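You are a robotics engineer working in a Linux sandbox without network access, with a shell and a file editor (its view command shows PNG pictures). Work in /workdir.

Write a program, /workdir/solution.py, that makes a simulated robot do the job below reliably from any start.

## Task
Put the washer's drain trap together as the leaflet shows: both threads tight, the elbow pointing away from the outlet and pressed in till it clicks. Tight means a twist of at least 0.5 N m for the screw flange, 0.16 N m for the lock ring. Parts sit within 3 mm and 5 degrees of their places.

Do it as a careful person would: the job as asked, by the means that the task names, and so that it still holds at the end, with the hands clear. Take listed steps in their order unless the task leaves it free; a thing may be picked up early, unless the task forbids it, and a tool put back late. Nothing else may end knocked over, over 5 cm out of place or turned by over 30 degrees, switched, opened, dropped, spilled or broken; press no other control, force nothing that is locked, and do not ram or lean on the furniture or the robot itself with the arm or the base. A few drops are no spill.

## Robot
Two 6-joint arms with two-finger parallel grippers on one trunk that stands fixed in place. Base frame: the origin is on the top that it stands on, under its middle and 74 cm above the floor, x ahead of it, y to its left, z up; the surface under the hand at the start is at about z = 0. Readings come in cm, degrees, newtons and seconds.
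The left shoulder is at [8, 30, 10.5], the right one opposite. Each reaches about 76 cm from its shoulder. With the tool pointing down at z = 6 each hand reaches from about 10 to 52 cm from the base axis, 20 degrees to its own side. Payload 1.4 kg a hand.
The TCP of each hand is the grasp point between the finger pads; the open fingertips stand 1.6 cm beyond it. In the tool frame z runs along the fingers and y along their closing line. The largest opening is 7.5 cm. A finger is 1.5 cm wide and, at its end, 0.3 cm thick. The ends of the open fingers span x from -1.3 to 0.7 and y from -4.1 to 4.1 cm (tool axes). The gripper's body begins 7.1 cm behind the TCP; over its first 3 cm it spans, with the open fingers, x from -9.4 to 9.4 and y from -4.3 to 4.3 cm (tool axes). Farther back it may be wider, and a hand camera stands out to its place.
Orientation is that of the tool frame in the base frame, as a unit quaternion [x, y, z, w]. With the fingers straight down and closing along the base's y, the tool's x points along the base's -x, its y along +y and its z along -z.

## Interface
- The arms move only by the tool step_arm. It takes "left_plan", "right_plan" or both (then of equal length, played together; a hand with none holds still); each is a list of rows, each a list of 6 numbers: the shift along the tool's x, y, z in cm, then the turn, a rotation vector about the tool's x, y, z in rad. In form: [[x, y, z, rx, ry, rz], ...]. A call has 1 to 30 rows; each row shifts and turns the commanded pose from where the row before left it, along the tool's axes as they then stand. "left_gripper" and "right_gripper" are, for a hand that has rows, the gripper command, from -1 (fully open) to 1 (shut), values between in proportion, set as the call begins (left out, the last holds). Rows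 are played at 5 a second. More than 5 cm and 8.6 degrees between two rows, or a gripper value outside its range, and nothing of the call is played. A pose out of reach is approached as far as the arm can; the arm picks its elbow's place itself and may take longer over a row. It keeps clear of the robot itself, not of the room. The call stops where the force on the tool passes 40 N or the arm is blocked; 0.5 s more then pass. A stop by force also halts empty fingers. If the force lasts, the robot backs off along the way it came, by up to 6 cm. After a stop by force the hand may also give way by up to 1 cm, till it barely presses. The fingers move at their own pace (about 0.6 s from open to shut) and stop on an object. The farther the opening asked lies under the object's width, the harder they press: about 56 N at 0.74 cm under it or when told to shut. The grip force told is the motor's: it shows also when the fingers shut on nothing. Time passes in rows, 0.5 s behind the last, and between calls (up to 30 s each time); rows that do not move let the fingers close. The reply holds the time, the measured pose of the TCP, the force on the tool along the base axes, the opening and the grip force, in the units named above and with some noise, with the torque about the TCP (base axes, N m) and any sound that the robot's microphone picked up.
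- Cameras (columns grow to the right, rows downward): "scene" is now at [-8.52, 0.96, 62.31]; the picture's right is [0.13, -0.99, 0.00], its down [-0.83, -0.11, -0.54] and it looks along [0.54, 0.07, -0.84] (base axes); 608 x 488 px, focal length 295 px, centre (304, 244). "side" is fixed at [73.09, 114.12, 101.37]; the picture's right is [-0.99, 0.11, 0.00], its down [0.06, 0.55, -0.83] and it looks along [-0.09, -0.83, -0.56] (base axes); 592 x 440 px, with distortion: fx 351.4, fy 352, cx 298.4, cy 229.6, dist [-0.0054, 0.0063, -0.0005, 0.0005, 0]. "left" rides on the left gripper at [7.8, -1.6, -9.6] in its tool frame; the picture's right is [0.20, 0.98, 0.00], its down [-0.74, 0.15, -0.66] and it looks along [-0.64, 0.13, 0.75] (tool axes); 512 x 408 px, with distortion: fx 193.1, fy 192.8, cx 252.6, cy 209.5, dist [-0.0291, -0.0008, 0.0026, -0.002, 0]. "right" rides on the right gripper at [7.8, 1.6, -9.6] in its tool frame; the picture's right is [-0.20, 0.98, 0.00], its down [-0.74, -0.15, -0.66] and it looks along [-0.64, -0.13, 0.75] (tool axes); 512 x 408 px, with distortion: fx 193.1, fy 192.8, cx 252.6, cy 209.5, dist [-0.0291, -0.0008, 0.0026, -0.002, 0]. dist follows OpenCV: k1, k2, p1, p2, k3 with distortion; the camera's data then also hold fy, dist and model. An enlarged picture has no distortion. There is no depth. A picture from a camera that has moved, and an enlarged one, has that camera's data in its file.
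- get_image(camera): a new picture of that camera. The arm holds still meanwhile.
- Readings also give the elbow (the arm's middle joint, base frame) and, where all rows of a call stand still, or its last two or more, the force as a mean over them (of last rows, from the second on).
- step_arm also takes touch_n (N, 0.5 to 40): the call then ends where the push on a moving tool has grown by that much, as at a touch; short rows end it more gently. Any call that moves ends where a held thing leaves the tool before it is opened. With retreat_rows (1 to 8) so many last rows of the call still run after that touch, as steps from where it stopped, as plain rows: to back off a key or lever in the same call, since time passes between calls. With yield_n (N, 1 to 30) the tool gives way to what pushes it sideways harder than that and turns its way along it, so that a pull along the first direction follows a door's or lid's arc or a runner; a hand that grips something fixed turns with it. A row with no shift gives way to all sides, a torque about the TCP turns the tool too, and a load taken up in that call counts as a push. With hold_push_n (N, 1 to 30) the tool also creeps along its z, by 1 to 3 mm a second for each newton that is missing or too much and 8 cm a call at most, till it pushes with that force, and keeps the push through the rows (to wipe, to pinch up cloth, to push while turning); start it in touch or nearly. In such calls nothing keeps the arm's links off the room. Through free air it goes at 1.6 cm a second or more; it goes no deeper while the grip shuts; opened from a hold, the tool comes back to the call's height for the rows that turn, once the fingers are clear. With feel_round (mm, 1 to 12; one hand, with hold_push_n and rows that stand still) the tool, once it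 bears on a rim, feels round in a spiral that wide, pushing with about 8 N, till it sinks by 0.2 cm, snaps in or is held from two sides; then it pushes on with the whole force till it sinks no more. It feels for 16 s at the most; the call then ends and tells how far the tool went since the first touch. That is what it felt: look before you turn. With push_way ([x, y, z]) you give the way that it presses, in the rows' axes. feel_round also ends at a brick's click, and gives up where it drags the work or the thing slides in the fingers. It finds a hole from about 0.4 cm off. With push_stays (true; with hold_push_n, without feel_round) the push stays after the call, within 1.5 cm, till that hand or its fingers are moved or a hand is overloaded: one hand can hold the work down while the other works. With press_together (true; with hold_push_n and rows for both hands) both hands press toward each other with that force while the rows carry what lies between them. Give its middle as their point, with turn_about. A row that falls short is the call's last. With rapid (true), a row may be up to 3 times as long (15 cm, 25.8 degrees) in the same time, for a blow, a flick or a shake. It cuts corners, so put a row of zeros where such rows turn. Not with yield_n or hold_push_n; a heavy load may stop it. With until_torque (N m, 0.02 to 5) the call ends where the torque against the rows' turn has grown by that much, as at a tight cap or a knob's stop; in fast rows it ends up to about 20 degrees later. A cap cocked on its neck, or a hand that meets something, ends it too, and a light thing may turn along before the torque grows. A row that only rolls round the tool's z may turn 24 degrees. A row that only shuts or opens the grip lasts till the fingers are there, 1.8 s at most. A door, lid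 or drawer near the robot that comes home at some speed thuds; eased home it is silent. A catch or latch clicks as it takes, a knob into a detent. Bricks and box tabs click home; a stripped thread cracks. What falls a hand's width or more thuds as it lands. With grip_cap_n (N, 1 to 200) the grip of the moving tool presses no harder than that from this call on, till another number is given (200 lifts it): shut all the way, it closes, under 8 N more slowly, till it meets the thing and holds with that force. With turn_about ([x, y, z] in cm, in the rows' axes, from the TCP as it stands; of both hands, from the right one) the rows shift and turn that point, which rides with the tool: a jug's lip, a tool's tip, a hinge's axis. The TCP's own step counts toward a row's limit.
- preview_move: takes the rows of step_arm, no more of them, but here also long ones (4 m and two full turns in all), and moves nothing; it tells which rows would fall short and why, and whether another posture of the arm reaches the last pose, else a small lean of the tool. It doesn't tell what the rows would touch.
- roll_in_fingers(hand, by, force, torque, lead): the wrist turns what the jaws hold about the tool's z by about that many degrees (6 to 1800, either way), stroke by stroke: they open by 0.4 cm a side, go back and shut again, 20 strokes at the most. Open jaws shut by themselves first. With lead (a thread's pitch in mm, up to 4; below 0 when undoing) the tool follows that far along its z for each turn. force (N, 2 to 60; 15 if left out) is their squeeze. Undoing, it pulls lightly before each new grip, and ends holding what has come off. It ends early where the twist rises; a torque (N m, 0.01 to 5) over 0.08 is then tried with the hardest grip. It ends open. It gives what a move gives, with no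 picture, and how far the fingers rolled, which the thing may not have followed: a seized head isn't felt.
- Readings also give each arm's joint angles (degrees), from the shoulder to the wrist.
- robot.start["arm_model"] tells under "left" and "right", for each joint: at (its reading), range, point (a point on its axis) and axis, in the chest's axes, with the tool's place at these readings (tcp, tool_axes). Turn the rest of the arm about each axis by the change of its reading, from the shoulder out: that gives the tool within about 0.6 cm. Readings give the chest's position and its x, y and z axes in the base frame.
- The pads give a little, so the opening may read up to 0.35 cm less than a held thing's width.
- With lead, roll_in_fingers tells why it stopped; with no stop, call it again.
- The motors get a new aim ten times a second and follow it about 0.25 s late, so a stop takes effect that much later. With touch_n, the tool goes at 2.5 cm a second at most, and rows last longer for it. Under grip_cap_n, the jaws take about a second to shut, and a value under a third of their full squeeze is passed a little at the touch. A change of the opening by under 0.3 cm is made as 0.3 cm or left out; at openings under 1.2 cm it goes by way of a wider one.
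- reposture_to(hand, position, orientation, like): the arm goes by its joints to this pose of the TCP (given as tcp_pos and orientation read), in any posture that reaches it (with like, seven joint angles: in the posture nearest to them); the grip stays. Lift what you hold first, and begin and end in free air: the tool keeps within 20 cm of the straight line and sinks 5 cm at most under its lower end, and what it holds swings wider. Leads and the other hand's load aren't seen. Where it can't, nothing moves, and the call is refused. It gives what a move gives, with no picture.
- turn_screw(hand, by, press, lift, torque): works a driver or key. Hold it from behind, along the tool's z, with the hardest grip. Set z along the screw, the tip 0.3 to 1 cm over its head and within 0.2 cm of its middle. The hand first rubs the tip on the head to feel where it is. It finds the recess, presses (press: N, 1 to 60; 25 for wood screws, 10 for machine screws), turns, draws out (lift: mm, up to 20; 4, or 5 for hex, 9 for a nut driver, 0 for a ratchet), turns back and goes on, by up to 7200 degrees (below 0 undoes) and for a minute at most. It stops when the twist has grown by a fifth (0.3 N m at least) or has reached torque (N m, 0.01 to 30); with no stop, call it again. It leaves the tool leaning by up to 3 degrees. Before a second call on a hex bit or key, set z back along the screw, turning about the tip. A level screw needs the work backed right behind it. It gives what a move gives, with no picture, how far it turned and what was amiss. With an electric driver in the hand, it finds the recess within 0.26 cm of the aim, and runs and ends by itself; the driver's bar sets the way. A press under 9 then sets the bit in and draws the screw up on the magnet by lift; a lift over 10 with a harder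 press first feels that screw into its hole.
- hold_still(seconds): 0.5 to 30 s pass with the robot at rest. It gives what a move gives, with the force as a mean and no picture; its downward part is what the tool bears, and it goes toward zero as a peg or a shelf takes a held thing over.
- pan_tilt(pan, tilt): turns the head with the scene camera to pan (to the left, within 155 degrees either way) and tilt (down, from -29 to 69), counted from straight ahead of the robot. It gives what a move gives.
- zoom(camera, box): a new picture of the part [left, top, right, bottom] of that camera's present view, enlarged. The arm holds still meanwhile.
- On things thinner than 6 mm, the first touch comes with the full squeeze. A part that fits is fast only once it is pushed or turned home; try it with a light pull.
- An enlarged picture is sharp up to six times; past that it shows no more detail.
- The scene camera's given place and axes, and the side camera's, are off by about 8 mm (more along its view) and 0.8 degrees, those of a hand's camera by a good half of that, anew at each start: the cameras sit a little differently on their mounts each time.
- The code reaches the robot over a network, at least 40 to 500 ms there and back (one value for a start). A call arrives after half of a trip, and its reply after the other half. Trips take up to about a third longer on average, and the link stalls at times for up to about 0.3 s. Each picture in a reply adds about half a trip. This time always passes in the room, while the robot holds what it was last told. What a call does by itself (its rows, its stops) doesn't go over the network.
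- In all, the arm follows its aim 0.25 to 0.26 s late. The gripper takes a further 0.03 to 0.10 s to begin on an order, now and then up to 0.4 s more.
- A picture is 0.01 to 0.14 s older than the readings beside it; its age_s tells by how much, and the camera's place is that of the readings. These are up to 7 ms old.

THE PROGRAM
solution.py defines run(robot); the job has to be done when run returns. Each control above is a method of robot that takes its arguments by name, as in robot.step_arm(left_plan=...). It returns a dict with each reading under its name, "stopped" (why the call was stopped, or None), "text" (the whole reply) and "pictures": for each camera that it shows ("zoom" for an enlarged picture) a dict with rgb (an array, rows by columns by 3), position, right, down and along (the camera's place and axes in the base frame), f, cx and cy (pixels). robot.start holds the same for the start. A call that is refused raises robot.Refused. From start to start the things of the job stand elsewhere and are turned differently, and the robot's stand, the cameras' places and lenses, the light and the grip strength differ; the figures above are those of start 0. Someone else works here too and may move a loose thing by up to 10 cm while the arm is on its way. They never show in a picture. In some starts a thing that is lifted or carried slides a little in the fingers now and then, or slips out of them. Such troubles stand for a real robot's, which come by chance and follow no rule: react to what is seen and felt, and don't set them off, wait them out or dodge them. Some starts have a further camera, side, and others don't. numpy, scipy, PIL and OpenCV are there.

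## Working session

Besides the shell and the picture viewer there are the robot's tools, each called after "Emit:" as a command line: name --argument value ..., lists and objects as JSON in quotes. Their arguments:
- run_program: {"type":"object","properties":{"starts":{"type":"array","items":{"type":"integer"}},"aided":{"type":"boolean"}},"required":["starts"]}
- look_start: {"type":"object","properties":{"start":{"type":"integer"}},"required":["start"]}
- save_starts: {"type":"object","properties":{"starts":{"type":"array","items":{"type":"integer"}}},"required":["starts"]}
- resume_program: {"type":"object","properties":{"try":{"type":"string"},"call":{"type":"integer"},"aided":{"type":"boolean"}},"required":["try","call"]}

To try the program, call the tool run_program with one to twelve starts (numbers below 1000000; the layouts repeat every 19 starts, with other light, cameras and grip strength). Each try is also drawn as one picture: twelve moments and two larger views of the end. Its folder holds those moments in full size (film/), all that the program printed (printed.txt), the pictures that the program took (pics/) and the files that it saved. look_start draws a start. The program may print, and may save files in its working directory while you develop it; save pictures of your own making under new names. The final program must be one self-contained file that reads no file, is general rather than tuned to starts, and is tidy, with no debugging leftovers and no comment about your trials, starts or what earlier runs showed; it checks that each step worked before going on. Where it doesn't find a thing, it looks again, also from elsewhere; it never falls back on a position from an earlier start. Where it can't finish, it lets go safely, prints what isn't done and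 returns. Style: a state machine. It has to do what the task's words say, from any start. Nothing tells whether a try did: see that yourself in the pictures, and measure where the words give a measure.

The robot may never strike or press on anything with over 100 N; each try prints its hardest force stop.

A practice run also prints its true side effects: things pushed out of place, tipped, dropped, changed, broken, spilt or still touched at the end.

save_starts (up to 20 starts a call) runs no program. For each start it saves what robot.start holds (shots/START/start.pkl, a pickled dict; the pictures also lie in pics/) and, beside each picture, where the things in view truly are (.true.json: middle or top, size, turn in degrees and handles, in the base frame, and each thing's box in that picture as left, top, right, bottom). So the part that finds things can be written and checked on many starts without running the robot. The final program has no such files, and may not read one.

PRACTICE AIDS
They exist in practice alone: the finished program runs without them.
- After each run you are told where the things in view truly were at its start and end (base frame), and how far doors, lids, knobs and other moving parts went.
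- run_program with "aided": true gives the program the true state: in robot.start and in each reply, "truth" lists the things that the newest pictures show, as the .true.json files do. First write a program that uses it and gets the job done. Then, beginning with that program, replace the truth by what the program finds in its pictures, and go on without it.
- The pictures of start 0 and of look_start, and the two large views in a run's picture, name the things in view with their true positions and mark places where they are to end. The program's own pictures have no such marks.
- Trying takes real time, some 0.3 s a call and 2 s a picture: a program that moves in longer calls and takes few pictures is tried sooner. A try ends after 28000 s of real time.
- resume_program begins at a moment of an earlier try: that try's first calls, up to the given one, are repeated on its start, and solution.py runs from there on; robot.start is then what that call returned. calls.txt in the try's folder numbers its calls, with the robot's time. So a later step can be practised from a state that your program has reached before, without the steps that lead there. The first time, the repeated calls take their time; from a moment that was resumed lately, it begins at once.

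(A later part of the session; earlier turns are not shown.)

```bash
cd /workdir && cat lib/e_arm.py
```

```text
from d_things import *


# -------------------------------------------------------------------------------------------------------------- arms

WIDEST = 7.5
FRICTION = np.array([.3, .83, .7, .8, .55, .55]) * DEG   # how far each joint trails its command
SAG = np.array([0, 0, .3, 0, 0, 0]) * DEG
STIFFNESS = np.array([80., 80, 80, 10, 10, 10])          # N m for each rad that a command leads its joint
SUBSETS = np.arange(1, 64)[:, None] >> np.arange(6) & 1  # every choice of joints
PLAY = np.array([.16, .03, .06, .14, .11, .14]) * DEG    # how far each link trails its motor for the gear's play,
FLEX = np.array([.11, .09, .08, .05, .15, .25])          # and what share of the motor's pull it trails besides
# Deviations of an arm's errors: joint zeros, trailing, the base's place and lean, the tool's place and turn.
ERRORS = np.r_[np.array([1, 1, 1, 2, 2, 2.5]) * DEG, [.25] * 6, [.5] * 3, [.45 * DEG] * 3, [.15] * 3, [.3 * DEG] * 3]


class Trouble(Exception):
    """A step did not work out."""


class Chain:
    """An arm's kinematics. Joints: heading, upper arm from upright, elbow, wrist pitch, wrist side, roll."""

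    def __init__(self, start, side):
        model, used = start['arm_model'][side], [0, 1, 3, 4, 5, 6]
        chest = pose(np.array(start['chest axes']).T, start['chest position'])
        points = apply(chest, np.array(model['point'])[used])
        axes = unit(np.array(model['axis'])[used] @ chest[:3, :3].T)
        tool = chest @ pose(Rotation.from_matrix(np.array(model['tool_axes']).T).as_matrix(), model['tcp'])
        wrist = points[5] + axes[5] * ((points[4] - points[5]) @ axes[5])
        self.wrist, self.base = apply(inv(tool), wrist), np.r_[points[0, :2], points[1, 2]]
        self.shoulder = norm(points[1, :2] - points[0, :2])
        self.lengths = norm(np.diff([points[1], points[2], points[3], wrist], axis=0))
        q = self.joints(tool)
        sense = np.sign((self.frames(q)[2] * axes).sum(1))
        travel = (np.array(model['range']) - np.array(model['at'])[:, None])[used] * DEG
        self.limits = np.sort(q[:, None] + sense[:, None] * travel, 1)
        self.limits[:2] = np.clip(self.limits[:2], [[-130 * DEG], [-55 * DEG]], 130 * DEG)  # keeps it over the table

    def frames(self, q):
        """The tool's pose; the shoulder, elbow and both wrist points; the joints' axes."""
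        H, lean = turn(2, q[..., 0]), np.cumsum(q[..., 1:4], -1)[..., None]
        out = H[..., None, :, 0]
        links = self.lengths[:, None] * (np.sin(lean) * out + np.cos(lean) * Z)
        points = self.base + np.cumsum(np.concatenate([self.shoulder * out, links], -2), -2)
        forearm = H @ turn(1, lean[..., 2, 0])
        R = forearm @ turn(0, q[..., 4]) @ turn(2, q[..., 5])
        axes = np.stack([H[..., 2], H[..., 1], H[..., 1], H[..., 1], forearm[..., 0], R[..., 2]], -2)
        return pose(R, points[..., 3, :] - R @ self.wrist), points, axes

    def tool(self, q):
        return self.frames(q)[0]

    def joints(self, T):
        """The joint angles for tool poses; NaN where out of reach."""
        wrist = apply(T, self.wrist) - self.base
        heading = heading_of(wrist)
        M = turn(2, -heading) @ T[..., :3, :3]
        pitch = (np.arctan2(M[..., 0, 2], M[..., 2, 2]) + 1) % (2 * np.pi) - 1
        upper, fore, last = self.lengths
        r, z = norm(wrist[..., :2]) - self.shoulder - last * np.sin(pitch), wrist[..., 2] - last * np.cos(pitch)
        cos = (r * r + z * z - upper ** 2 - fore ** 2) / (2 * upper * fore)
        elbow = np.arccos(np.where(np.abs(cos) < 1, cos, np.nan))
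        lean = np.arctan2(r, z) - np.arctan2(fore * np.sin(elbow), upper + fore * cos)
        return np.stack([heading, lean, elbow, pitch - lean - elbow, np.arcsin(np.clip(-M[..., 1, 2], -1, 1)),
                         np.arctan2(M[..., 1, 0], M[..., 1, 1])], -1)

    def margin(self, q):
        """The least angle left to a joint's end, or to where the wrist would pass over the arm's own base."""
        ahead = (np.sin(np.cumsum(q[..., 1:4], -1)) @ self.lengths + self.shoulder - 4) / 20
        return np.nan_to_num(np.minimum(np.minimum(q - self.limits[:, 0], self.limits[:, 1] - q).min(-1), ahead), nan=-9)


def hand_balls(width, camera):
    """Balls (x, y, z, radius) that cover a hand, in the tool's frame."""
    balls = []
    for z, thick in ((1.42, .3), (.7, .42), (-.1, .58), (-1., .78), (-2., 1.15), (-3.2, 1.65), (-4.7, 2.2)):
        edge = -.55 - .89 * (1.57 - z) + thick / 2
        for x in np.linspace(.7 - thick / 2, edge, 2 + int((.7 - edge) / (thick + .9))):
            balls += [(x, side * (width + thick) / 2, z, thick / 2) for side in (1, -1)]
    for x in np.linspace(-.4, -8.4, 4):
        balls += [(x, side * (width / 2 + 1.1), -6.5, 1.4) for side in (1, -1)]
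        balls += [(x, y, -7.7, 1.4) for y in (-3.2, 0, 3.2)]
    balls += [(-4.4, 0, z, 3.4) for z in (-10.5, -13.5, -16.5)] + [(-8.3, 0, -9.5, 2.)]
    balls += [(8.5, camera[1], -10.4, 2.), (5.2, .8 * camera[1], -11.3, 1.1), (2., .5 * camera[1], -12., 1.1)]
    return np.array(balls)


class Arm:
    """One arm. Its poses are true ones in the station's frame, as far as its errors are known."""

    def __init__(self, robot, side):
        self.robot, self.side, self.chain = robot, side, Chain(robot.start, side)
        self.lens = robot.start['pictures'][side]
        self.command = self.read(robot.start)
        self.reply, self.q, self.play = robot.start, self.chain.joints(self.command), np.zeros(6)
        self.given_mount = self.mount = inv(self.command) @ camera_pose(self.lens)
        self.stand, self.errors = np.eye(4), np.zeros(len(ERRORS))
        self.opening, self.cast = WIDEST, np.zeros(2)
        self.load, self.hold = None, None       # the part in the hand and its pose in the tool's frame
        self.bias = np.zeros(6)                 # what the joints have fallen short by when coming down on a pose
        self.unsure = False                     # the robot has changed its command by itself
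        self.clicked = False

    def read(self, reply):
        return pose(Rotation.from_quat(reply[self.side + '_orientation']).as_matrix(), reply[self.side + '_tcp_pos'])

    @property
    def width(self):
        return self.reply[self.side + '_gripper_width']

    @property
    def tool(self):
        return self.tool_at(self.q, self.trail)

    @property
    def base(self):
        return apply(self.stand, self.chain.base)

    def true_frames(self):
        """What goes before and after the nominal chain."""
        base = pose(p=self.chain.base)
        return self.stand @ base @ from_twist(self.errors[12:18]) @ inv(base), from_twist(self.errors[18:])

    @property
    def trail(self):
        return PLAY * self.play + FLEX * self.pull

    def lag(self, trail):
        return self.errors[:6] - (1 + self.errors[6:12]) * trail

    def tool_at(self, q, trail=0.):
        before, after = self.true_frames()
        return before @ self.chain.tool(q + self.lag(trail)) @ after

    def joints_for(self, T, trail=0.):
        before, after = self.true_frames()
        return self.chain.joints(inv(before) @ T @ inv(after)) - self.lag(trail)

    def balls(self, q, width=None):
        """Centres and radii of balls round the hand and the links; the upper arm's are the last five."""
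        hand = hand_balls(self.width if width is None else width, self.mount[:3, 3])
        points = self.chain.frames(q + self.lag(0.))[1]
        links = [points[..., k, None, :] + t[:, None] * (points[..., k + 1, None, :] - points[..., k, None, :])
                 for k, t in ((2, np.array([.4, .8])), (1, np.linspace(.2, 1, 5)), (0, np.linspace(0, 1, 5)))]
        links = apply(self.true_frames()[0], np.concatenate(links, -2))
        return (np.concatenate([apply(self.tool_at(q), hand[:, :3]), links], -2),
                np.r_[hand[:, 3], 3.8, 3.8, np.full(10, 4.6)])

    def note(self, reading):
        q = self.chain.joints(reading)
        self.play, self.q = np.clip(self.play + (q - self.q) / PLAY, -1, 1), q

    def send(self, commands, opening=None, **options):
        """Plays commanded poses as rows. Returns why the robot stopped early, or None."""
        if opening is not None:
            self.opening = opening
            options[self.side + '_gripper'] = float(np.clip(1 - 2 * opening / WIDEST, -1, 1))
        pieces = []
        for a, b in zip([self.command, *commands], commands):
            step = twist_to(a, b, a[:3, 3])
            pieces.append(between(a, b, int(max(norm(step[:3]) / 4.5, norm(step[3:]) / .145)) + 1, np.zeros(3)))
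        commands = np.concatenate(pieces)
        for first in range(0, len(commands), 30):
            poses = np.concatenate([[self.command], commands[first:first + 30]])
            rows = twist_to(np.eye(4), inv(poses[:-1]) @ poses[1:], np.zeros(3))
            self.reply = self.robot.step_arm(**{self.side + '_plan': rows.round(5).tolist()}, **options)
            self.note(self.read(self.reply))
            self.command, text = poses[-1], self.reply['text']
            self.clicked |= bool(re.search(r'heard:.*(snap|click)', text))
            if self.reply['stopped'] or 'commanded pose is now' in text:
                self.command, self.unsure = self.read(self.reply), True
                return self.reply['stopped']
            self.unsure |= 'out of reach' in text
        return None

    def resync(self):
        """Has the robot aim at the pose it stands in, so that its command is known again."""
        self.command, self.unsure = self.read(self.reply), False
        position, orientation, like = [self.reply[self.side + name] for name in ('_tcp_pos', '_orientation', '_joint angles')]
        with suppress(self.robot.Refused):
            self.reply = self.robot.reposture_to(hand=self.side, position=position, orientation=orientation, like=like)
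            self.note(self.read(self.reply))

    @property
    def friction(self):
        """How far the joints trail their command; the shoulder's share grows with the hand's distance."""
        reach = norm(apply(self.chain.tool(self.q), -10 * Z)[:2] - self.chain.base[:2]) - self.chain.shoulder
        return FRICTION * [1, max(reach / 30, .3), 1, 1, 1, 1]

    @property
    def pull(self):
        """How far the joints' commands lead them."""
        return np.nan_to_num(self.chain.joints(self.command) - self.q + SAG)

    def aims(self, q):
        return self.chain.tool(np.clip(q - SAG, *(self.chain.limits + [.3 * DEG, -.3 * DEG]).T))

    def follow(self, path, touching=False, **options):
        """Moves through joint angles, leading each joint by what its friction takes."""
        friction, leads = self.friction, [self.pull]
        for step in np.diff([self.q, *path], axis=0):
            leads.append(np.clip(leads[-1] + 8 * step, -friction, friction))
        stopped = self.send(self.aims(path + leads[1:]), **options)
        self.unsure |= not touching and (np.abs(self.q - path[-1]) > friction + 2 * DEG).any()
        return stopped

    def swing(self, goal, pace=3.):
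        """Moves straight in joint space, by `pace` a row at most."""
        fine = self.chain.tool(np.linspace(self.q, goal, 21))
        steps = twist_to(np.eye(4), inv(fine[:-1]) @ fine[1:], np.zeros(3))
        count = int(20 * max(norm(steps[:, :3]).max() / pace, norm(steps[:, 3:]).max() / (pace * 2.3 * DEG))) + 1
        return self.follow(np.linspace(self.q, goal, count + 1)[1:])

    def trace(self, poses, **options):
        """Moves the tool through poses."""
        most = PLAY + FLEX * self.friction
        trail = np.clip(self.trail + self.joints_for(poses[-1], self.trail) - self.q, -most, most)
        path = self.joints_for(poses, trail)
        if self.chain.margin(path).min() < -1 * DEG:
            raise Trouble('the %s arm cannot reach' % self.side)
        return self.follow(path, **options)

    def glide(self, goal, pace=1., pivot=np.zeros(3), **options):
        """Moves the tool straight to a pose, by `pace` a row at most."""
        twist = twist_to(self.tool, goal, self.tool[:3, 3])
        count = int(max(norm(twist[:3]) / pace, norm(twist[3:]) / (min(pace, 2) * 3.5 * DEG))) + 1
        return self.trace(between(self.tool, goal, count, pivot), **options)

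    def settle(self, goal, point=np.zeros(3), within=.08, height=.12, tries=8):
        """Brings a point of the tool that near its goal. Each step moves few joints, best those already pulling."""
        weights = 1 / np.array([.05, .05, .75 * height, DEG, DEG, 2 * DEG])
        stuck = np.zeros(6)
        for _ in range(tries):
            about, pull, friction = apply(self.tool, point), self.pull, self.friction
            miss = twist_to(self.tool, goal, about)
            if norm(miss[:2]) < within and abs(miss[2]) < height and norm(miss[3:5]) < 1.5 * DEG:
                break
            rates = twist_to(self.tool, self.tool_at(self.q + 1e-3 * np.eye(6), self.trail), about) / 1e-3
            J = rates * weights * SUBSETS[..., None]
            steps = np.linalg.solve(J @ J.transpose(0, 2, 1) + np.eye(6) / DEG ** 2, J @ (miss * weights)[:, None])[..., 0]
            costs = norm((steps @ rates - miss) * weights) ** 2 + norm(steps / DEG) ** 2
            step = steps[(costs + (SUBSETS * np.where(steps * pull > 0, .5, 1.5)).sum(1)).argmin()]
            way = np.sign(step)
            more = np.maximum(.8 * np.abs(step), .25 * friction * stuck)
            lead, before = way * (np.clip(pull * way, .55 * friction, friction + 1.5 * DEG) + more), self.q
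            self.send(self.aims(self.q + np.where(way != 0, lead, .5 * pull))[None])
            stuck = (way != 0) & (np.abs(self.q - before) < .03 * DEG)

    def dip(self, goal):
        """Comes down on a pose with each joint from the same side every time, and learns what that misses by."""
        q = self.joints_for(goal)
        side = self.joints_for(shift(z=1.2) @ goal) - q
        if self.chain.margin(np.array([q, q + side])).min() < 0:
            raise Trouble('the %s arm cannot reach' % self.side)
        side = np.where(side < -.15 * DEG, -1, 1) * np.maximum(np.abs(side), .8 * DEG)
        aim = self.joints_for(goal, -np.sign(side) * (PLAY + FLEX * self.friction)) + self.bias
        stopped = self.follow(aim + np.array([1, 1, .66, .33, 0])[:, None] * side)
        self.bias = np.clip(self.bias + .7 * (self.joints_for(goal, self.trail) - self.q), -2 * DEG, 2 * DEG)
        return stopped

    def leads(self, q, point, force):
        """How far the commands have to lead the joints for a point of the tool to press straight down."""
        tool, points, axes = self.chain.frames(q)
        levers = apply(tool, point)[..., None, :] - points[..., [0, 0, 1, 2, 3, 3], :]
        return -np.cross(axes, levers)[..., 2] / 100 * force / STIFFNESS

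    def bear(self, point, force):
        """Presses straight down with a point of the tool, and leaves the hand where it is."""
        lead = self.leads(self.q, point, force)
        return self.send(np.array([self.aims(self.q + lead + np.clip(lead, -self.friction, self.friction))] * 3))

    def lean(self, motion):
        """Moves the command alone, by a motion in the station's frame, and so changes how the tool presses."""
        frame = self.read(self.reply) @ inv(self.tool)
        return self.send(np.array([frame @ motion @ inv(frame) @ self.command] * 3))

    @property
    def at_ease(self):
        """The command that takes the motors' pull off the joints, so that the hand stays put."""
        return self.aims(self.q + np.clip(self.pull, -.4 * self.friction, .4 * self.friction))

    def relax(self):
        self.send(self.at_ease[None])

    def open(self, opening):
        self.send(self.command[None], min(opening, WIDEST))

    def shut(self, force):
        self.send(np.array([self.at_ease] * 4), 0., grip_cap_n=force)
```

```bash
cd /workdir && cat lib/f_scene.py
```

```text
from e_arm import *


# ------------------------------------------------------------------------------------------------------------- scene

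POLE = Shape(post(1, 0, 4., 75), post(0, 0, 7.5, 6))
PEDESTAL = Shape(post(0, 0, 5.5, 14), block((-5, 5), (-11, 11), (0, 1)))
POT_ALONE = Shape(*POT, tint='grey')
POT_TOP = np.array([0, 0, 10.])
TALLEST = 11.       # no loose thing on the table is higher
BOARD_CHROMA = np.array([.33, -.38])
# Spots on an arm's side of the table, with the elevation to look from, round by round.
LOOKOUTS = [[(-18, 10, 70), (-2, 21, 70), (-15, 25, 65)], [(-22, 0, 55), (0, 12, 45), (-6, 30, 50)],
            [(-26, 14, 60), (8, 0, 75), (-12, 36, 60), (6, 30, 70)]]
LOOSE_SLACK, ANCHORED_SLACK = spread(.15, .4 * DEG), spread(.025, .15 * DEG)


def ground(points):
    """Height of the table, the board or the gasket's rails under points."""
    x, y = points[..., 0], points[..., 1]
    on_board = (x > BOARD_X[0]) & (x < BOARD_X[1]) & (np.abs(y) < BOARD_Y[1])
    on_rail = (np.abs(x - RAILS[0]) < 6.5) & (np.abs(np.abs(y - RAILS[1]) - 3.55) < .8)
    return np.where(on_rail, RAILS[2], BOARD_TOP * on_board)


def rested(shape, R, place):
    """The pose of a shape that is turned by R and set down with its middle over a place."""
    T = pose(R, np.r_[place[:2], 0] - R @ shape.centre)
    skin = apply(T, shape.skin)
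    return shift(z=(ground(skin) - skin[:, 2]).max()) @ T


def grounded(view, shape, T):
    """A pose moved along the line of sight until the shape rests on the ground."""
    eye, middle = view.camera[:3, 3], apply(T, shape.centre)
    for _ in range(2):
        height = apply(rested(shape, T[:3, :3], middle), shape.centre)[2]
        middle = eye + (middle - eye) * (height - eye[2]) / (middle[2] - eye[2])
    return rested(shape, T[:3, :3], middle)


def patches(views, shape, turns, places, count):
    """The places at which the views agree best on a patch of the shape's colour, size and outline."""
    skin = shape.skin[np.linspace(0, len(shape.skin) - 1, 37).astype(int)] - shape.centre
    skin *= np.maximum(1 - .3 * (not shape.plain) / norm(skin), 0)[:, None]
    bodies = [places[:, None] + skin @ R.T for R in turns]
    bodies = [body + Z * (ground(body) - body[..., 2]).max(1)[:, None, None] for body in bodies]
    shown, scores = np.array([view.shows(places + Z * 2) for view in views]), np.zeros((len(turns), len(places)))
    for view, inside in zip(views, shown):
        like = cv2.GaussianBlur(view.likeness(shape.tint), (0, 0), 1.5)
        round_it = turn(2, midpoints(14) * 2 * np.pi)[:, :, 0] @ view.camera[:3, :3].T * (shape.radius + .6)
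        for score, body in zip(scores, bodies if inside.any() else []):
            inner, outer = [sample(like, view.project(points)).mean(1)
                            for points in (body[inside], body[inside].mean(1)[:, None] + round_it)]
            score[inside] += inner - .7 * outer
    colour, best = scores.max(0) / (shown.sum(0) + .3), []
    while len(best) < 12 and colour.max() > .03:
        k = colour.argmax()
        poses = [rested(shape, turns[j], places[k]) for j in np.argsort(-scores[:, k])[:2]]
        edges = max(sum(max(slide(view, shape, T, 1.5, .25)[0], 0) for view in compress(views, shown[:, k])) for T in poses)
        best.append((edges / (shown[:, k].sum() + .3) + .7 * colour[k], k))
        colour = np.where(norm(places - places[k]) < min(shape.radius + 1, 4), 0, colour)
    return [places[k] for _, k in sorted(best, reverse=True)[:count]]


def pose_at(view, part, place):
    """The best match of a part near a place, whichever way it lies."""
    fits = []
    for rest in part.rests:
        slid = [slide(view, part, rested(part, R, place), 3., .2) for R in part.turns(rest, np.pi / 8, (0, 18))]
        guesses = [grounded(view, part, T) for _, T in sorted(slid, key=lambda each: -each[0])[:8]]
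        fits.append(locate([view], part, guesses, spread([.7, .7, .4], 7 * DEG), 1., .1, 3))
    return max(fits, key=lambda found: found.evidence)


def grid(xs, ys, step):
    return np.stack(np.meshgrid(np.arange(*xs, step), np.arange(*ys, step), [0.]), -1).reshape(-1, 3)


class Scene:
    """Both arms, and what is known of the things round them."""

    def __init__(self, robot):
        self.robot, self.random = robot, np.random.default_rng(0)
        self.arms = [Arm(robot, 'left'), Arm(robot, 'right')]
        self.poses, self.built = {}, []     # of the parts that no hand holds, by shape; the parts that are in place
        self.keep_above = TALLEST           # dropped once the parts are found
        self.sightings = []                 # of the station

    @property
    def station_known(self):
        return bool(self.sightings)

    def other(self, arm):
        return self.arms[arm is self.arms[0]]

    # -- keeping clear

    def things(self, but=()):
        fixed = [(PEDESTAL, pose(arm.stand[:3, :3], arm.base * [1, 1, 0])) for arm in self.arms]
        fixed += [(POLE, self.arms[0].stand)] + [(STATION, np.eye(4))] * self.station_known
        return fixed + [(shape, T) for shape, T in self.poses.items() if shape not in but]

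    def gaps(self, points, but=()):
        """Distances from points to the table, to the things on it and to the leaflet's side of the board."""
        flat = points.reshape(-1, 3)
        gap = flat[:, 2] - self.keep_above
        if self.station_known:
            gap = np.minimum(gap, .95 * (BOARD_X[1] + 2 + .3 * flat[:, 2] - flat[:, 0]))
        for shape, T in self.things(but):
            near = norm(flat - apply(T, shape.centre)) < shape.radius + np.minimum(gap, 8)
            gap[near] = np.minimum(gap[near], shape.gap(apply(inv(T), flat[near])))
        return gap.reshape(points.shape[:-1])

    def clearance(self, arm, q, width=None, but=(), with_load=True, with_other=True):
        """The least gap that the arm leaves to anything, for each row of joint angles."""
        centres, radii = arm.balls(q, width)
        gap = (self.gaps(centres[:, :-5], but) - radii[:-5]).min(1)
        hand = norm(centres[:, :-12, None] - centres[:, None, -5:]) - radii[:-12, None] - radii[-5:]
        gap = np.minimum(gap, hand.min((1, 2)))
        if with_other:
            others, other_radii = self.other(arm).balls(self.other(arm).q)
            big, other_big = radii > 1, other_radii > .35
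            apart = norm(centres[:, big | (radii < .16), None] - others[other_big]) - other_radii[other_big]
            gap = np.minimum(gap, (apart.min(2) - radii[big | (radii < .16)]).min(1) - 2)
        if arm.load and with_load:
            gap = np.minimum(gap, self.gaps(apply(arm.tool_at(q) @ arm.hold, arm.load.skin[::3]), but).min(1))
        return gap

    def route(self, arm, goal, room=2.):
        """Joint waypoints to a goal that keep clear of everything, or None."""
        ends = np.array([arm.q, goal])
        tight = self.clearance(arm, ends) - .25
        places = arm.tool_at(ends)[:, :3, 3]
        for attempt in range(250):
            size = min(attempt / 60, 1.5)
            shares = [[], [.5], [.1, .9], [.15], [.85]][attempt and 1 + attempt % 4]
            vias = [arm.q + t * (goal - arm.q) + size * (self.random.normal(0, .2, 6) - [0, .35, .15, 0, 0, 0])
                    for t in shares]
            way = np.array([arm.q, *vias, goal])
            if len(vias) and arm.chain.margin(way[1:-1]).min() < 3 * DEG:
                continue
            path = np.concatenate([np.linspace(a, b, int(norm((b - a) * [1, 1, 1, .5, .4, .3]) / .05) + 2)
                                   for a, b in zip(way, way[1:])])
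            away = norm(arm.tool_at(path)[:, None, :3, 3] - places)
            if arm.chain.margin(path).min() < min(arm.chain.margin(ends).min() - 1 * DEG, 0):
                continue
            if (self.clearance(arm, path) > np.minimum(room, (tight + .25 * away).min(1))).all():
                return way[1:]
        return None

    def travel(self, arm, goal):
        way = self.route(arm, goal)
        if way is None:
            self.park(self.other(arm))
            way = self.route(arm, goal)
        if way is None:
            raise Trouble('no free way for the %s arm' % arm.side)
        self.take(arm, way)

    def take(self, arm, way):
        for q in way:
            if arm.unsure:
                arm.resync()
            if arm.swing(q, 2. if arm.load else 3.2):
                raise Trouble('the %s arm was stopped on its way' % arm.side)

    def park(self, arm):
        """Draws an arm back to its own side."""
        goal = np.array([20 * np.sign(arm.chain.base[1]), -35, 82, 88, 0, 0]) * DEG
        way = self.route(arm, goal) if np.abs(goal - arm.q).max() > 3 * DEG else None
        self.take(arm, [] if way is None else way)

    # -- looking

    def blockers(self, arm=None):
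        hands = [(hand_shape(each.width), each.tool) for each in self.arms]
        loads = [(each.load, each.tool @ each.hold) for each in self.arms if each.load]
        return hands + loads + self.things()

    def snap(self, arm, point, radius):
        """An enlarged picture of a ball, from where the arm stands."""
        local, lens = apply(inv(arm.tool @ arm.mount), point), arm.lens
        if local[2] < 2:
            raise Trouble('the %s camera looks elsewhere' % arm.side)
        size = np.array(lens['rgb'].shape[1::-1]) - 1.
        stretch = norm(local) / local[2]
        half = np.minimum(max(lens['f'] * radius / local[2] * stretch ** .5, 36) * np.array([1.25, 1]), size / 2)
        middle = np.clip(local[:2] / local[2] * lens['f'] + [lens['cx'], lens['cy']], half, size - half)
        picture = self.robot.zoom(camera=arm.side, box=np.r_[middle - half, middle + half].round(1).tolist())
        picture = picture['pictures']['zoom']
        arm.note(camera_pose(picture) @ inv(arm.given_mount))
        return View(picture, arm.tool @ arm.mount, LOOSE_SLACK, self.blockers(), arm.cast)

    def aim(self, arm, point, distance, elevation, azimuth=None, roll=None, radius=3., of=(), room=3.):
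        """Moves an arm to where its camera sees a ball from about that distance and direction. False if it can't."""
        count, normal = 4000, self.random.normal
        R = (turn(2, heading_of(point - arm.base) + normal(0, .5, count)) @ turn(1, normal(2.8, .55, count))
             @ turn(0, normal(0, .4, count)) @ turn(2, normal(0, .9, count)) @ arm.mount[:3, :3])
        top = -.12 - radius / distance
        sight = unit(np.c_[normal(0, .15, count), top - np.abs(normal(0, .15, count)), np.ones(count)])
        away, reach = -(R @ sight[..., None])[..., 0], distance * self.random.uniform(.85, 1.5, count)
        eyes = point + reach[:, None] * away
        q = arm.joints_for(pose(R, eyes) @ inv(arm.mount))
        cost = np.abs(np.arcsin(away[:, 2]) - elevation) / (8 * DEG) + np.abs(reach / distance - 1) * 8
        cost += .5 * norm(q - arm.q) + 3 * norm(sight[:, :2]) + (0 if roll is None else 4 * np.abs(q[:, 5] - roll))
        if azimuth is not None:
            cost += np.abs(wrap(heading_of(away) - azimuth)) * np.cos(elevation) / (12 * DEG)
        order = np.argsort(cost)
        order = order[arm.chain.margin(q[order]) > 5 * DEG]
        others = [(shape, T) for shape, T in self.things(but=of) if shape is not STATION or STATION not in of]
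        others.append((hand_shape(self.other(arm).width), self.other(arm).tool))
        probes, tries = point + .4 * radius * np.r_[np.eye(3), -np.eye(3)[:2]], 0
        for batch in np.array_split(order, len(order) // 40 + 1) if len(order) else []:
            for k in batch[self.clearance(arm, q[batch]) > room]:
                if not any((shape.hits(apply(inv(T), eyes[k]), apply(inv(T), probes)) < .93).any() for shape, T in others):
                    way, tries = self.route(arm, q[k]), tries + 1
                    if way is not None or tries == 4:
                        self.take(arm, [] if way is None else way)
                        return way is not None
        return False

    # -- calibration

    def find_mount(self, arm):
        """Finds how the camera sits on the hand from pictures of the fingers."""
        views, hands = [], []
        for opening in (2., WIDEST):
            arm.open(opening)
            view = self.snap(arm, apply(arm.tool, -1.2 * Z), 5.2)
            view.camera, view.slack, view.blockers = arm.given_mount, spread(.01, .05 * DEG), []
            views.append(view)
            hands.append(hand_shape(arm.width))
        eye, sight = arm.given_mount[:3, 3], unit(arm.given_mount[:3, 3])
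        starts = []
        for depth in np.arange(-1.2, 1.3, .3):
            slid = [slide(view, hand, pose(p=depth * sight), 1.3, .06) for view, hand in zip(views, hands)]
            starts.append((sum(score for score, _ in slid), [T for _, T in slid]))
        starts.sort(key=lambda each: -each[0])
        found = max((fit(views, hands, np.eye(4), spread(.5, .8 * DEG), each, .1, np.zeros(3)) for _, each in starts[:3]),
                    key=lambda each: each.score)
        if found.score < .45:
            return False
        arm.mount = inv(found.pose) @ arm.given_mount
        return True

    def see_station(self, arm, view, guesses, rough):
        """Finds the station in a view and keeps what that tells of the arm. False if it isn't found."""
        view.blockers = view.blockers[:2]
        doubt, reach = (spread(1.2, 4 * DEG), 6) if rough else (spread(.5, 1.2 * DEG), 3)
        found = locate([view], STATION, guesses, doubt, reach, .3, 6 if rough else 2, POT_TOP)
        if found.score < .55 or found.share < .25:
            return False
        view.camera = inv(found.pose) @ view.camera
        lever = np.eye(6)
        lever[:3, 3:] = np.cross(POT_TOP - apply(view.camera @ inv(arm.mount), arm.chain.wrist), np.eye(3))
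        back = np.kron(np.eye(2), found.pose[:3, :3].T)
        doubt = back @ inv(found.information) @ back.T + lever @ spread(.08, .3 * DEG) @ lever.T
        self.sightings.append((arm, arm.q, arm.trail, view.camera, inv(np.linalg.cholesky(doubt))))
        board = grid((-14, 11), (-28, 29), 1.) + Z * BOARD_TOP
        board = board[(np.abs(board[:, :2]) > [9, 10]).any(1) & view.shows(board)]
        if len(board) > 150:
            arm.cast = np.median(sample(view.chroma(), view.project(board)[None])[0], 0) - BOARD_CHROMA
        self.calibrate()
        return True

    def calibrate(self):
        """Fits the robot's stand and both arms' errors to all sightings of the station."""
        def misses(x):
            terms = [x[3:]]
            for each, errors in zip(self.arms, x[3:].reshape(2, -1)):
                each.stand, each.errors = inv(pose(turn(2, x[2]), (x[0], x[1], 0))), errors * ERRORS
                own = [sighting[1:] for sighting in self.sightings if sighting[0] is each]
                if own:
                    q, trail, cameras, whiten = map(np.array, zip(*own))
                    miss = (whiten @ twist_to(each.tool_at(q, trail) @ each.mount, cameras, POT_TOP)[..., None])[..., 0]
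                    terms.append((miss / (1 + (miss ** 2).sum(1, keepdims=True) / 25) ** .25).ravel())
            return np.concatenate(terms)

        arm, q, _, camera, _ = self.sightings[0]
        station = arm.chain.tool(q) @ arm.mount @ inv(camera)
        first = np.r_[station[:2, 3], heading_of(station[:3, 0]), np.zeros(2 * len(ERRORS))]
        misses(least_squares(misses, first, method='lm', max_nfev=400).x)

    def find_station(self, arm):
        """Looks for the pot in front of the robot, from several places if need be."""
        for y, elevation in ((0, 55), (10, 40), (-10, 40), (0, 70)):
            if self.aim(arm, np.array([35., y, 5]), 38, elevation * DEG, radius=12, room=5):
                view = self.snap(arm, np.array([35., y, 5]), 24)
                turns = turn(2, np.arange(4) * np.pi / 2)
                for place in patches([view], POT_ALONE, turns, grid((15, 55), (-30, 30), 1.5), 4):
                    guesses = [pose(turn(2, a), place + z * unit(view.camera[:3, 3] - place))
                               for a in np.arange(48) * np.pi / 24 for z in (-2.5, 0, 2.5)]
                    if self.see_station(arm, self.snap(arm, place + POT_TOP / 2, 15), guesses, True):
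                        return

    def learn(self, arm):
        """Sights the station from varied postures until the arm's errors are known."""
        side, seen = np.sign(arm.chain.base[1]), 0
        plan = [(30, 50, 0), (24, 30, 50), (24, 65, -50), (32, 25, -35), (22, 45, 20), (30, 65, 70), (24, 25, -70),
                (26, 40, 0), (28, 55, 35), (28, 35, -20)]
        for distance, elevation, roll in plan:
            if seen < 7 and self.aim(arm, POT_TOP / 2, distance, elevation * DEG, roll=side * roll * DEG, radius=9,
                                     of=[STATION], room=4 if seen < 2 else 2):
                view = self.snap(arm, POT_TOP / 2, 15)
                seen += self.see_station(arm, view, [np.eye(4)], seen < 3)
        if seen < 4:
            raise Trouble('the %s camera does not make out the pot' % arm.side)

    # -- finding parts

    def survey(self, wanted):
        """Finds parts on the table, looking from more places while one is missing."""
        self.keep_above = TALLEST
        for spots in LOOKOUTS:
            views = []
            for arm in self.arms:
                self.park(self.other(arm))
                for x, y, elevation in spots:
                    spot = np.array([x, y * np.sign(arm.chain.base[1]), 0.])
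                    if self.aim(arm, spot, 33, elevation * DEG, radius=8, of=[STATION] + PARTS):
                        views.append(self.snap(arm, spot, 25))
            for part in sorted(wanted, key=lambda part: (part is CUP, part is ELBOW, part is FLANGE)):
                if views and part not in self.poses:
                    self.search(part, views)
            if all(part in self.poses for part in wanted):
                break
        self.keep_above = 0.

    def search(self, part, views):
        """Looks closely at the places where wide views suggest a part, until it is found."""
        places = grid((-36, BOARD_X[1] + 1.5), (-46, 46), 1.1)
        ahead = apply(inv(self.arms[0].stand), places)[:, 0] > -2
        places = places[ahead & (self.gaps_to_things(places + Z * 3.5) > 1)]
        turns = [R for rest in part.rests for R in part.turns(rest, np.pi / 3)]
        for place in patches(views, part, turns, places, 3):
            found = self.inspect(part, place)
            if found:
                self.poses[part] = found.pose
                return

    def inspect(self, part, place):
        """The match of a part near a place in a close look, or None."""
        middle = place + Z * (ground(place) + 2)
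        for arm in sorted(self.arms, key=lambda each: abs(norm(place - each.base) - 28)):
            if self.aim(arm, middle, 24, 58 * DEG, radius=part.radius, of=[part]):
                found = pose_at(self.snap(arm, middle, part.radius + 3.5), part, place)
                on_table = apply(found.pose, part.centre)[0] < BOARD_X[1] + 2.5
                return found if found.score > part.match and found.share > .5 and on_table else None
        return None

    def gaps_to_things(self, points):
        gaps = [shape.gap(apply(inv(T), points.reshape(-1, 3))) for shape, T in self.things()]
        return np.min(gaps, 0).reshape(points.shape[:-1])
```

```bash
cd /workdir && cat lib/g_hands.py
```

```text
from f_scene import *


# ---------------------------------------------------------------------------------------------------------- handling

YAWS = np.arange(-180, 180, 10) * DEG
SPARE = 1.6         # by how much the open fingers clear a part
PRESS = 30.         # N that the elbow's catch may ask for


class Missing(Trouble):
    """A part is not where it was believed to be."""


@dataclass
class Grasp:
    arm: Arm
    grip: Grip
    tool: np.ndarray        # in the part's frame

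    def over(self, T, height):
        """The tool's pose for a part at T, drawn back as nearly upward as the fingers' plane allows."""
        tool = T @ self.tool
        return pose(p=np.multiply.outer(height, unit(Z - tool[:3, 1] * tool[2, 1]))) @ tool

    def can_press(self, q):
        leads = self.arm.leads(q, self.grip.centre, PRESS)
        return self.grip is ELBOW.grips[0] and self.arm.chain.margin(q + leads) > 1 * DEG


def cramp(arm, tools):
    """A cost for tool poses that grows toward the joints' ends; infinite beyond them."""
    q = arm.joints_for(tools)
    margin = arm.chain.margin(q)
    return np.where(margin > 3 * DEG, np.maximum(15 * DEG - margin, 0) / (6 * DEG) + .3 * np.abs(q[..., 5]), np.inf)


def yaw_costs(part, yaws):
    return np.abs(wrap(yaws - AWAY)) * (part is ELBOW)


def off_course(T):
    """The turn that would point the elbow away from the outlet."""
    return wrap(AWAY - heading_of(T[:3, 0]))


def keep_heading(part, T, like):
    """The pose of a round part, turned about its axis to be nearest to another pose."""
    if part is ELBOW:
        return T
    R = T[:3, :3].T @ like[:3, :3]
    return T @ spin(np.arctan2(R[1, 0] - R[0, 1], R[0, 0] + R[1, 1]))


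class Hands(Scene):
    """Plans grasps, takes parts up and measures them."""

    def __init__(self, robot):
        super().__init__(robot)
        self.arm = self.arms[0]     # the one at work

    # -- planning

    def yaw_for(self, arm, part, hold, width):
        """The best heading for building in a part that is held like that, or None."""
        heights = np.array([[part.release], [part.entry + 2]])
        tools = shift(z=heights) @ spin(YAWS) @ inv(hold)
        costs = cramp(arm, tools).max(0) + yaw_costs(part, YAWS)
        for k in np.argsort(costs)[:min(12, np.isfinite(costs).sum())]:
            q = arm.joints_for(tools[:, k])
            if self.clearance(arm, q[1:], width + .6, [part], False, False)[0] > 1:
                return YAWS[k]
        return None

    def grasps(self, part, T):
        """Ways to take a part at a pose so that it can be built in, best first."""
        options = []
        for arm in self.arms:
            for grip in part.grips:
                tools = T @ grip.tools
                costs = grip.costs + np.maximum(cramp(arm, tools), cramp(arm, shift(z=4.) @ tools))
                costs += max(norm(T[:3, 3] - arm.base) - 35, 0) / 20
                costs += 4 * np.abs(tools[:, 2, 1]) + np.where(tools[:, 2, 2] < -.35, 1 + tools[:, 2, 2], np.inf)
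                usable = np.flatnonzero(np.isfinite(costs))
                if not len(usable):
                    continue
                places = shift(z=part.entry + 2) @ spin(YAWS[::2, None]) @ grip.tools[usable]
                costs = costs[usable] + (cramp(arm, places) + yaw_costs(part, YAWS[::2, None])).min(0)
                options += [(cost, Grasp(arm, grip, grip.tools[k])) for cost, k in zip(costs, usable) if cost < np.inf]
        options.sort(key=lambda option: option[0])
        best = []
        for cost, grasp in options[:500]:
            if len(best) >= 4 and cost > best[3][0]:
                break
            room = self.room_for(grasp, part, T)
            if room > .1 and self.yaw_for(grasp.arm, part, inv(grasp.tool), grasp.grip.width) is not None:
                best = sorted(best + [(cost + 1.5 * max(1.2 - room, 0), grasp)], key=lambda option: option[0])
        return [grasp for _, grasp in best]

    def room_for(self, grasp, part, T):
        """The gap that a hand leaves to other things while it comes down on a part."""
        q = grasp.arm.joints_for(grasp.over(T, np.array([0, 1.5, 4])))
        if grasp.arm.chain.margin(q).min() < 1 * DEG:
            return -1.
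        width = min(grasp.grip.width + SPARE, WIDEST)
        centres, radii = grasp.arm.balls(q, width)
        if (part.gap(apply(inv(T), centres.reshape(-1, 3))).reshape(len(q), -1) - radii).min() < .05:
            return -1.
        return self.clearance(grasp.arm, q, width, [part], False, False).min()

    def sweep(self, arm, part, height):
        """The pitch that allows the widest stroke round a threaded part on the trap, and that stroke's headings."""
        headings, best = heading_of(-arm.base) + np.arange(90, -91, -3) * DEG, (0., [])
        for pitch in np.array([22, 27, 17, 32, 38, 45]) * DEG:
            q = arm.joints_for(shift(z=height) @ part.grips[0].tool(headings, pitch))
            free = arm.chain.margin(q) > 5 * DEG
            if len(best[1]) > 30 and pitch > 35 * DEG or not free.any():
                continue
            free[free] = self.clearance(arm, q[free], WIDEST, [part]) > .4
            for run in np.split(np.arange(len(free)), np.flatnonzero(~free)):
                if free[run].sum() > len(best[1]) + 3:
                    best = pitch, headings[run[free[run]]]
        if not len(best[1]):
            raise Trouble('the %s arm cannot turn the %s' % (arm.side, part.name))
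        return best

    def stroke(self, T):
        """A grasp of the elbow on the trap, and the angles through which it can turn it toward its heading."""
        grip, need, options = ELBOW.grips[0], off_course(T), []
        for arm, total in product(self.arms, (need, need - np.copysign(2 * np.pi, need))):
            angles = np.linspace(0, total, int(abs(total) / (3 * DEG)) + 2)
            tools = spin(angles[:, None]) @ T @ grip.tools
            costs = np.maximum.accumulate(np.maximum(cramp(arm, tools), cramp(arm, shift(z=2.) @ tools)))
            for k, count in enumerate(np.isfinite(costs).sum(0)):
                if count > 1:
                    grasp, end = Grasp(arm, grip, grip.tools[k]), arm.joints_for(tools[count - 1, k])
                    last = count == len(angles) and grasp.can_press(end)
                    effort = arm.leads(end, grip.centre, PRESS) ** 2 @ STIFFNESS if last else 12
                    cost = 10 * abs(total - angles[count - 1]) + abs(total) + effort + .3 * costs[count - 1, k]
                    options.append((cost + .1 * grip.costs[k], grasp, angles[:count]))
        for _, grasp, angles in sorted(options, key=lambda option: option[0]):
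            path = grasp.arm.joints_for(spin(angles[::-3]) @ T @ grasp.tool)
            if min(self.room_for(grasp, ELBOW, T), *self.clearance(grasp.arm, path, 5., [ELBOW], False, False)) > .3:
                return grasp, angles
        raise Trouble('no way to turn the elbow')

    def berth(self, arm):
        """A free pose on the table for the part in the hand, as nearly upright as the arm can set it."""
        part, count, uniform = arm.load, 6000, self.random.uniform
        places = grid((-26, BOARD_X[1] - 3), (-26, 27), 1.5)
        spokes = np.arange(1, 4)[:, None, None] / 3 * turn(2, midpoints(16) * 2 * np.pi)[:, :, 0]
        discs = places[:, None] + (part.radius + .3) * spokes.reshape(-1, 3)
        clear = self.gaps_to_things(discs + Z * (ground(discs)[..., None] + 1.1)).min(1) > 1
        places[:, 2] = ground(discs).max(1)
        places = places[clear & (np.ptp(ground(discs), axis=1) == 0) | (part is GASKET) & (norm(places - RAILS) < 1)]
        if not len(places):
            raise Trouble('no room to set the %s down' % part.name)
        places, rests = self.random.choice(places, count), self.random.choice(part.rests, count)
        rolls = uniform(-np.pi, np.pi, count) * (part is not ELBOW)
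        R = turn(2, uniform(-np.pi, np.pi, count)) @ turn(0, rests) @ turn(2, rolls)
        places[:, 2] -= (R[:, 2] @ (part.skin - part.centre).T).min(1)
        poses = pose(R, places) @ pose(p=-part.centre)
        tools = poses @ inv(arm.hold)
        costs = np.maximum(cramp(arm, tools), cramp(arm, shift(z=4.) @ tools)) + 4 * np.abs(rests) + 2 * tools[:, 2, 2]
        costs += norm(places - apply(arm.tool @ arm.hold, part.centre)) / 15 + 4 * np.abs(tools[:, 2, 1])
        costs -= self.gaps_to_things(places * [1, 1, 0] + 8 * Z).clip(0, 7)
        for batch in np.array_split(np.argsort(costs), count // 60):
            batch = batch[np.isfinite(costs[batch])]
            if len(batch):
                free = self.clearance(arm, arm.joints_for(tools[batch]), arm.width + 1, (), False, False) > .25
                if free.any():
                    return poses[batch[free][0]]
        raise Trouble('no place to set the %s down' % part.name)

    # -- taking

    def see_part(self, views, part, guesses, doubt, reach, broods=1):
        """The pose of a part near the guesses, or None. Less will do for one that the fingers are felt to hold."""
        found = locate(views, part, guesses, doubt, reach, .07, broods)
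        if found.score < part.match + .05:
            wider = locate(views, part, guesses, 8 * doubt, reach + .7, .07, broods + 3)
            found = wider if wider.score > found.score + .04 and wider.evidence > found.evidence else found
        held = any(arm.load is part and arm.width > .3 for arm in self.arms)
        seen = found.score > (.2 if held else .8 * part.match) and found.share > .15
        return keep_heading(part, found.pose, guesses[0]) if seen else None

    def refresh(self, arm, part):
        """Measures a loose part against the hand that is about to take it."""
        guess = self.poses[part]
        view = self.snap(arm, apply(guess, part.centre), part.radius + 1.5)
        view.slack = ANCHORED_SLACK
        T = self.see_part([view], part, [guess], spread([.3, .3, .15], 3 * DEG), 1.5)
        if T is None:
            raise Missing('the %s is not where it was' % part.name)
        self.poses[part] = T
        return T

    def drift(self, arm, part):
        """Where the trap, with a part on it, stands by an arm's own reckoning."""
        view = self.anchored(arm, apply(self.poses[part], part.centre), part.radius)
        return arm.tool @ arm.mount @ inv(view.camera)

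    def approach(self, part, grasps):
        """Brings a hand over a part, for the first of the grasps that it can get to."""
        for grasp in grasps:
            arm = grasp.arm
            q = arm.joints_for(grasp.over(self.poses[part], np.array([9., 7, 5.5, 4])))
            usable = (arm.chain.margin(q) > 1 * DEG) & (self.clearance(arm, np.nan_to_num(q), with_other=False) > .8)
            if usable.any():
                self.park(self.other(arm))
                way = self.route(arm, q[usable][0])
                if way is not None:
                    self.arm = arm
                    self.take(arm, way)
                    return grasp
        raise Trouble('no way to take the %s' % part.name)

    def seize(self, grasp, part, on_trap):
        """Comes down on a part, shuts the fingers on it and checks their width."""
        arm = grasp.arm
        T = self.poses[part] if on_trap else self.refresh(arm, part)
        arm.glide(grasp.over(T, 3.), opening=min(grasp.grip.width + SPARE, WIDEST))
        T = self.drift(arm, part) @ T if on_trap else self.refresh(arm, part)
        if self.room_for(grasp, part, self.poses[part]) < 0:
            raise Trouble('no room for the fingers at the %s' % part.name)
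        arm.glide(grasp.over(T, 1.6), .7)
        arm.settle(grasp.over(T, 1.6), grasp.grip.centre, .15)
        arm.glide(grasp.over(T, .45), .4)
        arm.settle(grasp.over(T, 0), grasp.grip.centre)
        if norm(arm.tool[:3, 3] - grasp.over(T, 0)[:3, 3]) > .4:
            raise Trouble('the fingers did not get round the %s' % part.name)
        arm.shut(part.force)
        if not grasp.grip.fits(arm.width):
            raise Trouble('the fingers did not take the %s' % part.name)
        arm.load, arm.hold = part, inv(arm.tool) @ T
        del self.poses[part]

    def lift(self, arm, height=3.5):
        """Raises the part in the hand by a height, and at least clear of the trap if it is there."""
        T = arm.tool @ arm.hold
        if norm(T[:2, 3]) < 5:
            height = max(height, arm.load.entry + 1.2 - T[2, 3])
        if arm.glide(shift(z=height) @ arm.tool, .6):
            raise Trouble('the %s arm was stopped in lifting' % arm.side)

    def rise(self, arm):
        """Raises an empty hand above the things on the table, by the shoulder alone."""
        q = arm.q - np.outer(np.arange(0, 50, 2) * DEG, np.eye(6)[1])
        useful = (arm.tool_at(q)[:-1, 2, 3] < TALLEST + 3) & (arm.chain.margin(q[1:]) > min(arm.chain.margin(arm.q), .05) - .01)
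        self.take(arm, q[1:][useful][-1:])

    def release(self, arm, T, spare=.8):
        """Opens the fingers on a part that then lies at T."""
        arm.relax()
        arm.open(arm.width + spare)
        self.poses[arm.load], arm.load = T, None

    def back_off(self, arm, distance=4.):
        """Draws the fingers off whatever is between them, within their own plane and as nearly upward as can be."""
        ways = turn(1, np.arange(-100, 101, 10) * DEG) @ -Z @ arm.tool[:3, :3].T
        q = arm.joints_for(pose(p=ways[:, None] * np.linspace(.25, 1, 4)[:, None] * distance) @ arm.tool)
        free = arm.chain.margin(q).min(1) > 0
        if not free.any():
            raise Trouble('the %s arm cannot draw back' % arm.side)
        gaps = self.clearance(arm, q[free].reshape(-1, 6)).reshape(-1, 4)
        merit = 2 * np.minimum(gaps.min(1), .2) + .3 * np.minimum(gaps[:, -1], 2) + 2 * ways[free, 2]
        arm.glide(pose(p=ways[free][merit.argmax()] * distance) @ arm.tool, .7)

    def feel(self, arm, widely=False):
        """Finds how the part sits in the fingers."""
        part, guess = arm.load, arm.tool @ arm.hold
        view = self.snap(arm, apply(guess, part.centre), part.radius + 1 + widely)
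        view.slack = ANCHORED_SLACK
        doubt = spread(.25, np.array([3, 8, 3]) * DEG, arm.tool[:3, :3]) * (1 + 5 * widely)
        T = self.see_part([view], part, [guess], doubt, 1. + widely, 2 + 3 * widely)
        if T is None or arm.width < .3:
            raise Missing('the %s is not in the fingers' % part.name)
        arm.hold = inv(arm.tool) @ T

    # -- measuring at the trap

    def anchored(self, arm, point, radius):
        """A view of the trap whose camera pose is set right by the trap's own edges."""
        low = np.array([0, 0, 7.])
        view = self.snap(arm, (point + low) / 2, max(7.5, norm(point - low) / 2 + radius))
        trap = Shape(STATION, *[Placed(part, self.poses[part]) for part in self.built])
        riding = [(shape, T) for shape, T in view.blockers if shape is not STATION and shape not in self.built]
        view.blockers, view.slack = riding, spread(.01, .05 * DEG)
        doubt = spread(.3, 1 * DEG)
        found = locate([view], trap, [np.eye(4)], doubt, 1., .08, 0, point)
        if found.score < .4:
            view.blockers, view.slack = self.blockers(), doubt
            return view
        view.camera = inv(found.pose) @ view.camera
        view.slack = inv(found.information + inv(doubt)) + ANCHORED_SLACK
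        view.blockers = self.blockers()
        k = self.arms.index(arm)
        view.blockers[k] = view.blockers[k][0], inv(found.pose) @ view.blockers[k][1]
        return view

    def measure(self, part, guesses, doubt, reach=.8, broods=1):
        """The pose of a part at the trap, from both hands' cameras; None if they don't show it there."""
        point = apply(guesses[0], part.centre)
        views = [self.anchored(arm, point, part.radius + reach - .8) for arm in self.arms if self.faces(arm, point)]
        return self.see_part(views, part, guesses, doubt, reach, broods) if views else None

    def search_trap(self, arm, part):
        """Looks for a part in or on the trap."""
        self.park(self.other(arm))
        self.aim(arm, part.entry * Z, 24, 60 * DEG, radius=5, of=PARTS + [STATION])
        self.watch(arm, part.entry, 35 * DEG)
        guesses = [shift(z=z) @ spin(yaw) for z in (part.entry, part.release, part.seat)
                   for yaw in (YAWS[::3] if part is ELBOW else [0.])]
        T = self.measure(part, guesses, spread(.6, 10 * DEG), 2.5, 5)
        if T is not None:
            self.poses[part] = T
        return T is not None

    @staticmethod
    def faces(arm, point):
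        local = apply(inv(arm.tool @ arm.mount), point)
        return 4 < local[2] < 40 and abs(local[0]) < local[2] and abs(local[1]) < .85 * local[2]

    def watch(self, arm, height, elevation=25 * DEG):
        """Has the other arm look at the trap from the side."""
        watcher, point = self.other(arm), np.array([0, 0, height])
        beside = heading_of((arm.tool @ arm.mount)[:3, 3]) + np.pi / 2 * np.sign(arm.chain.base[1])
        return self.aim(watcher, point, 26, elevation, beside, radius=4, of=PARTS + [STATION], room=2.)
```

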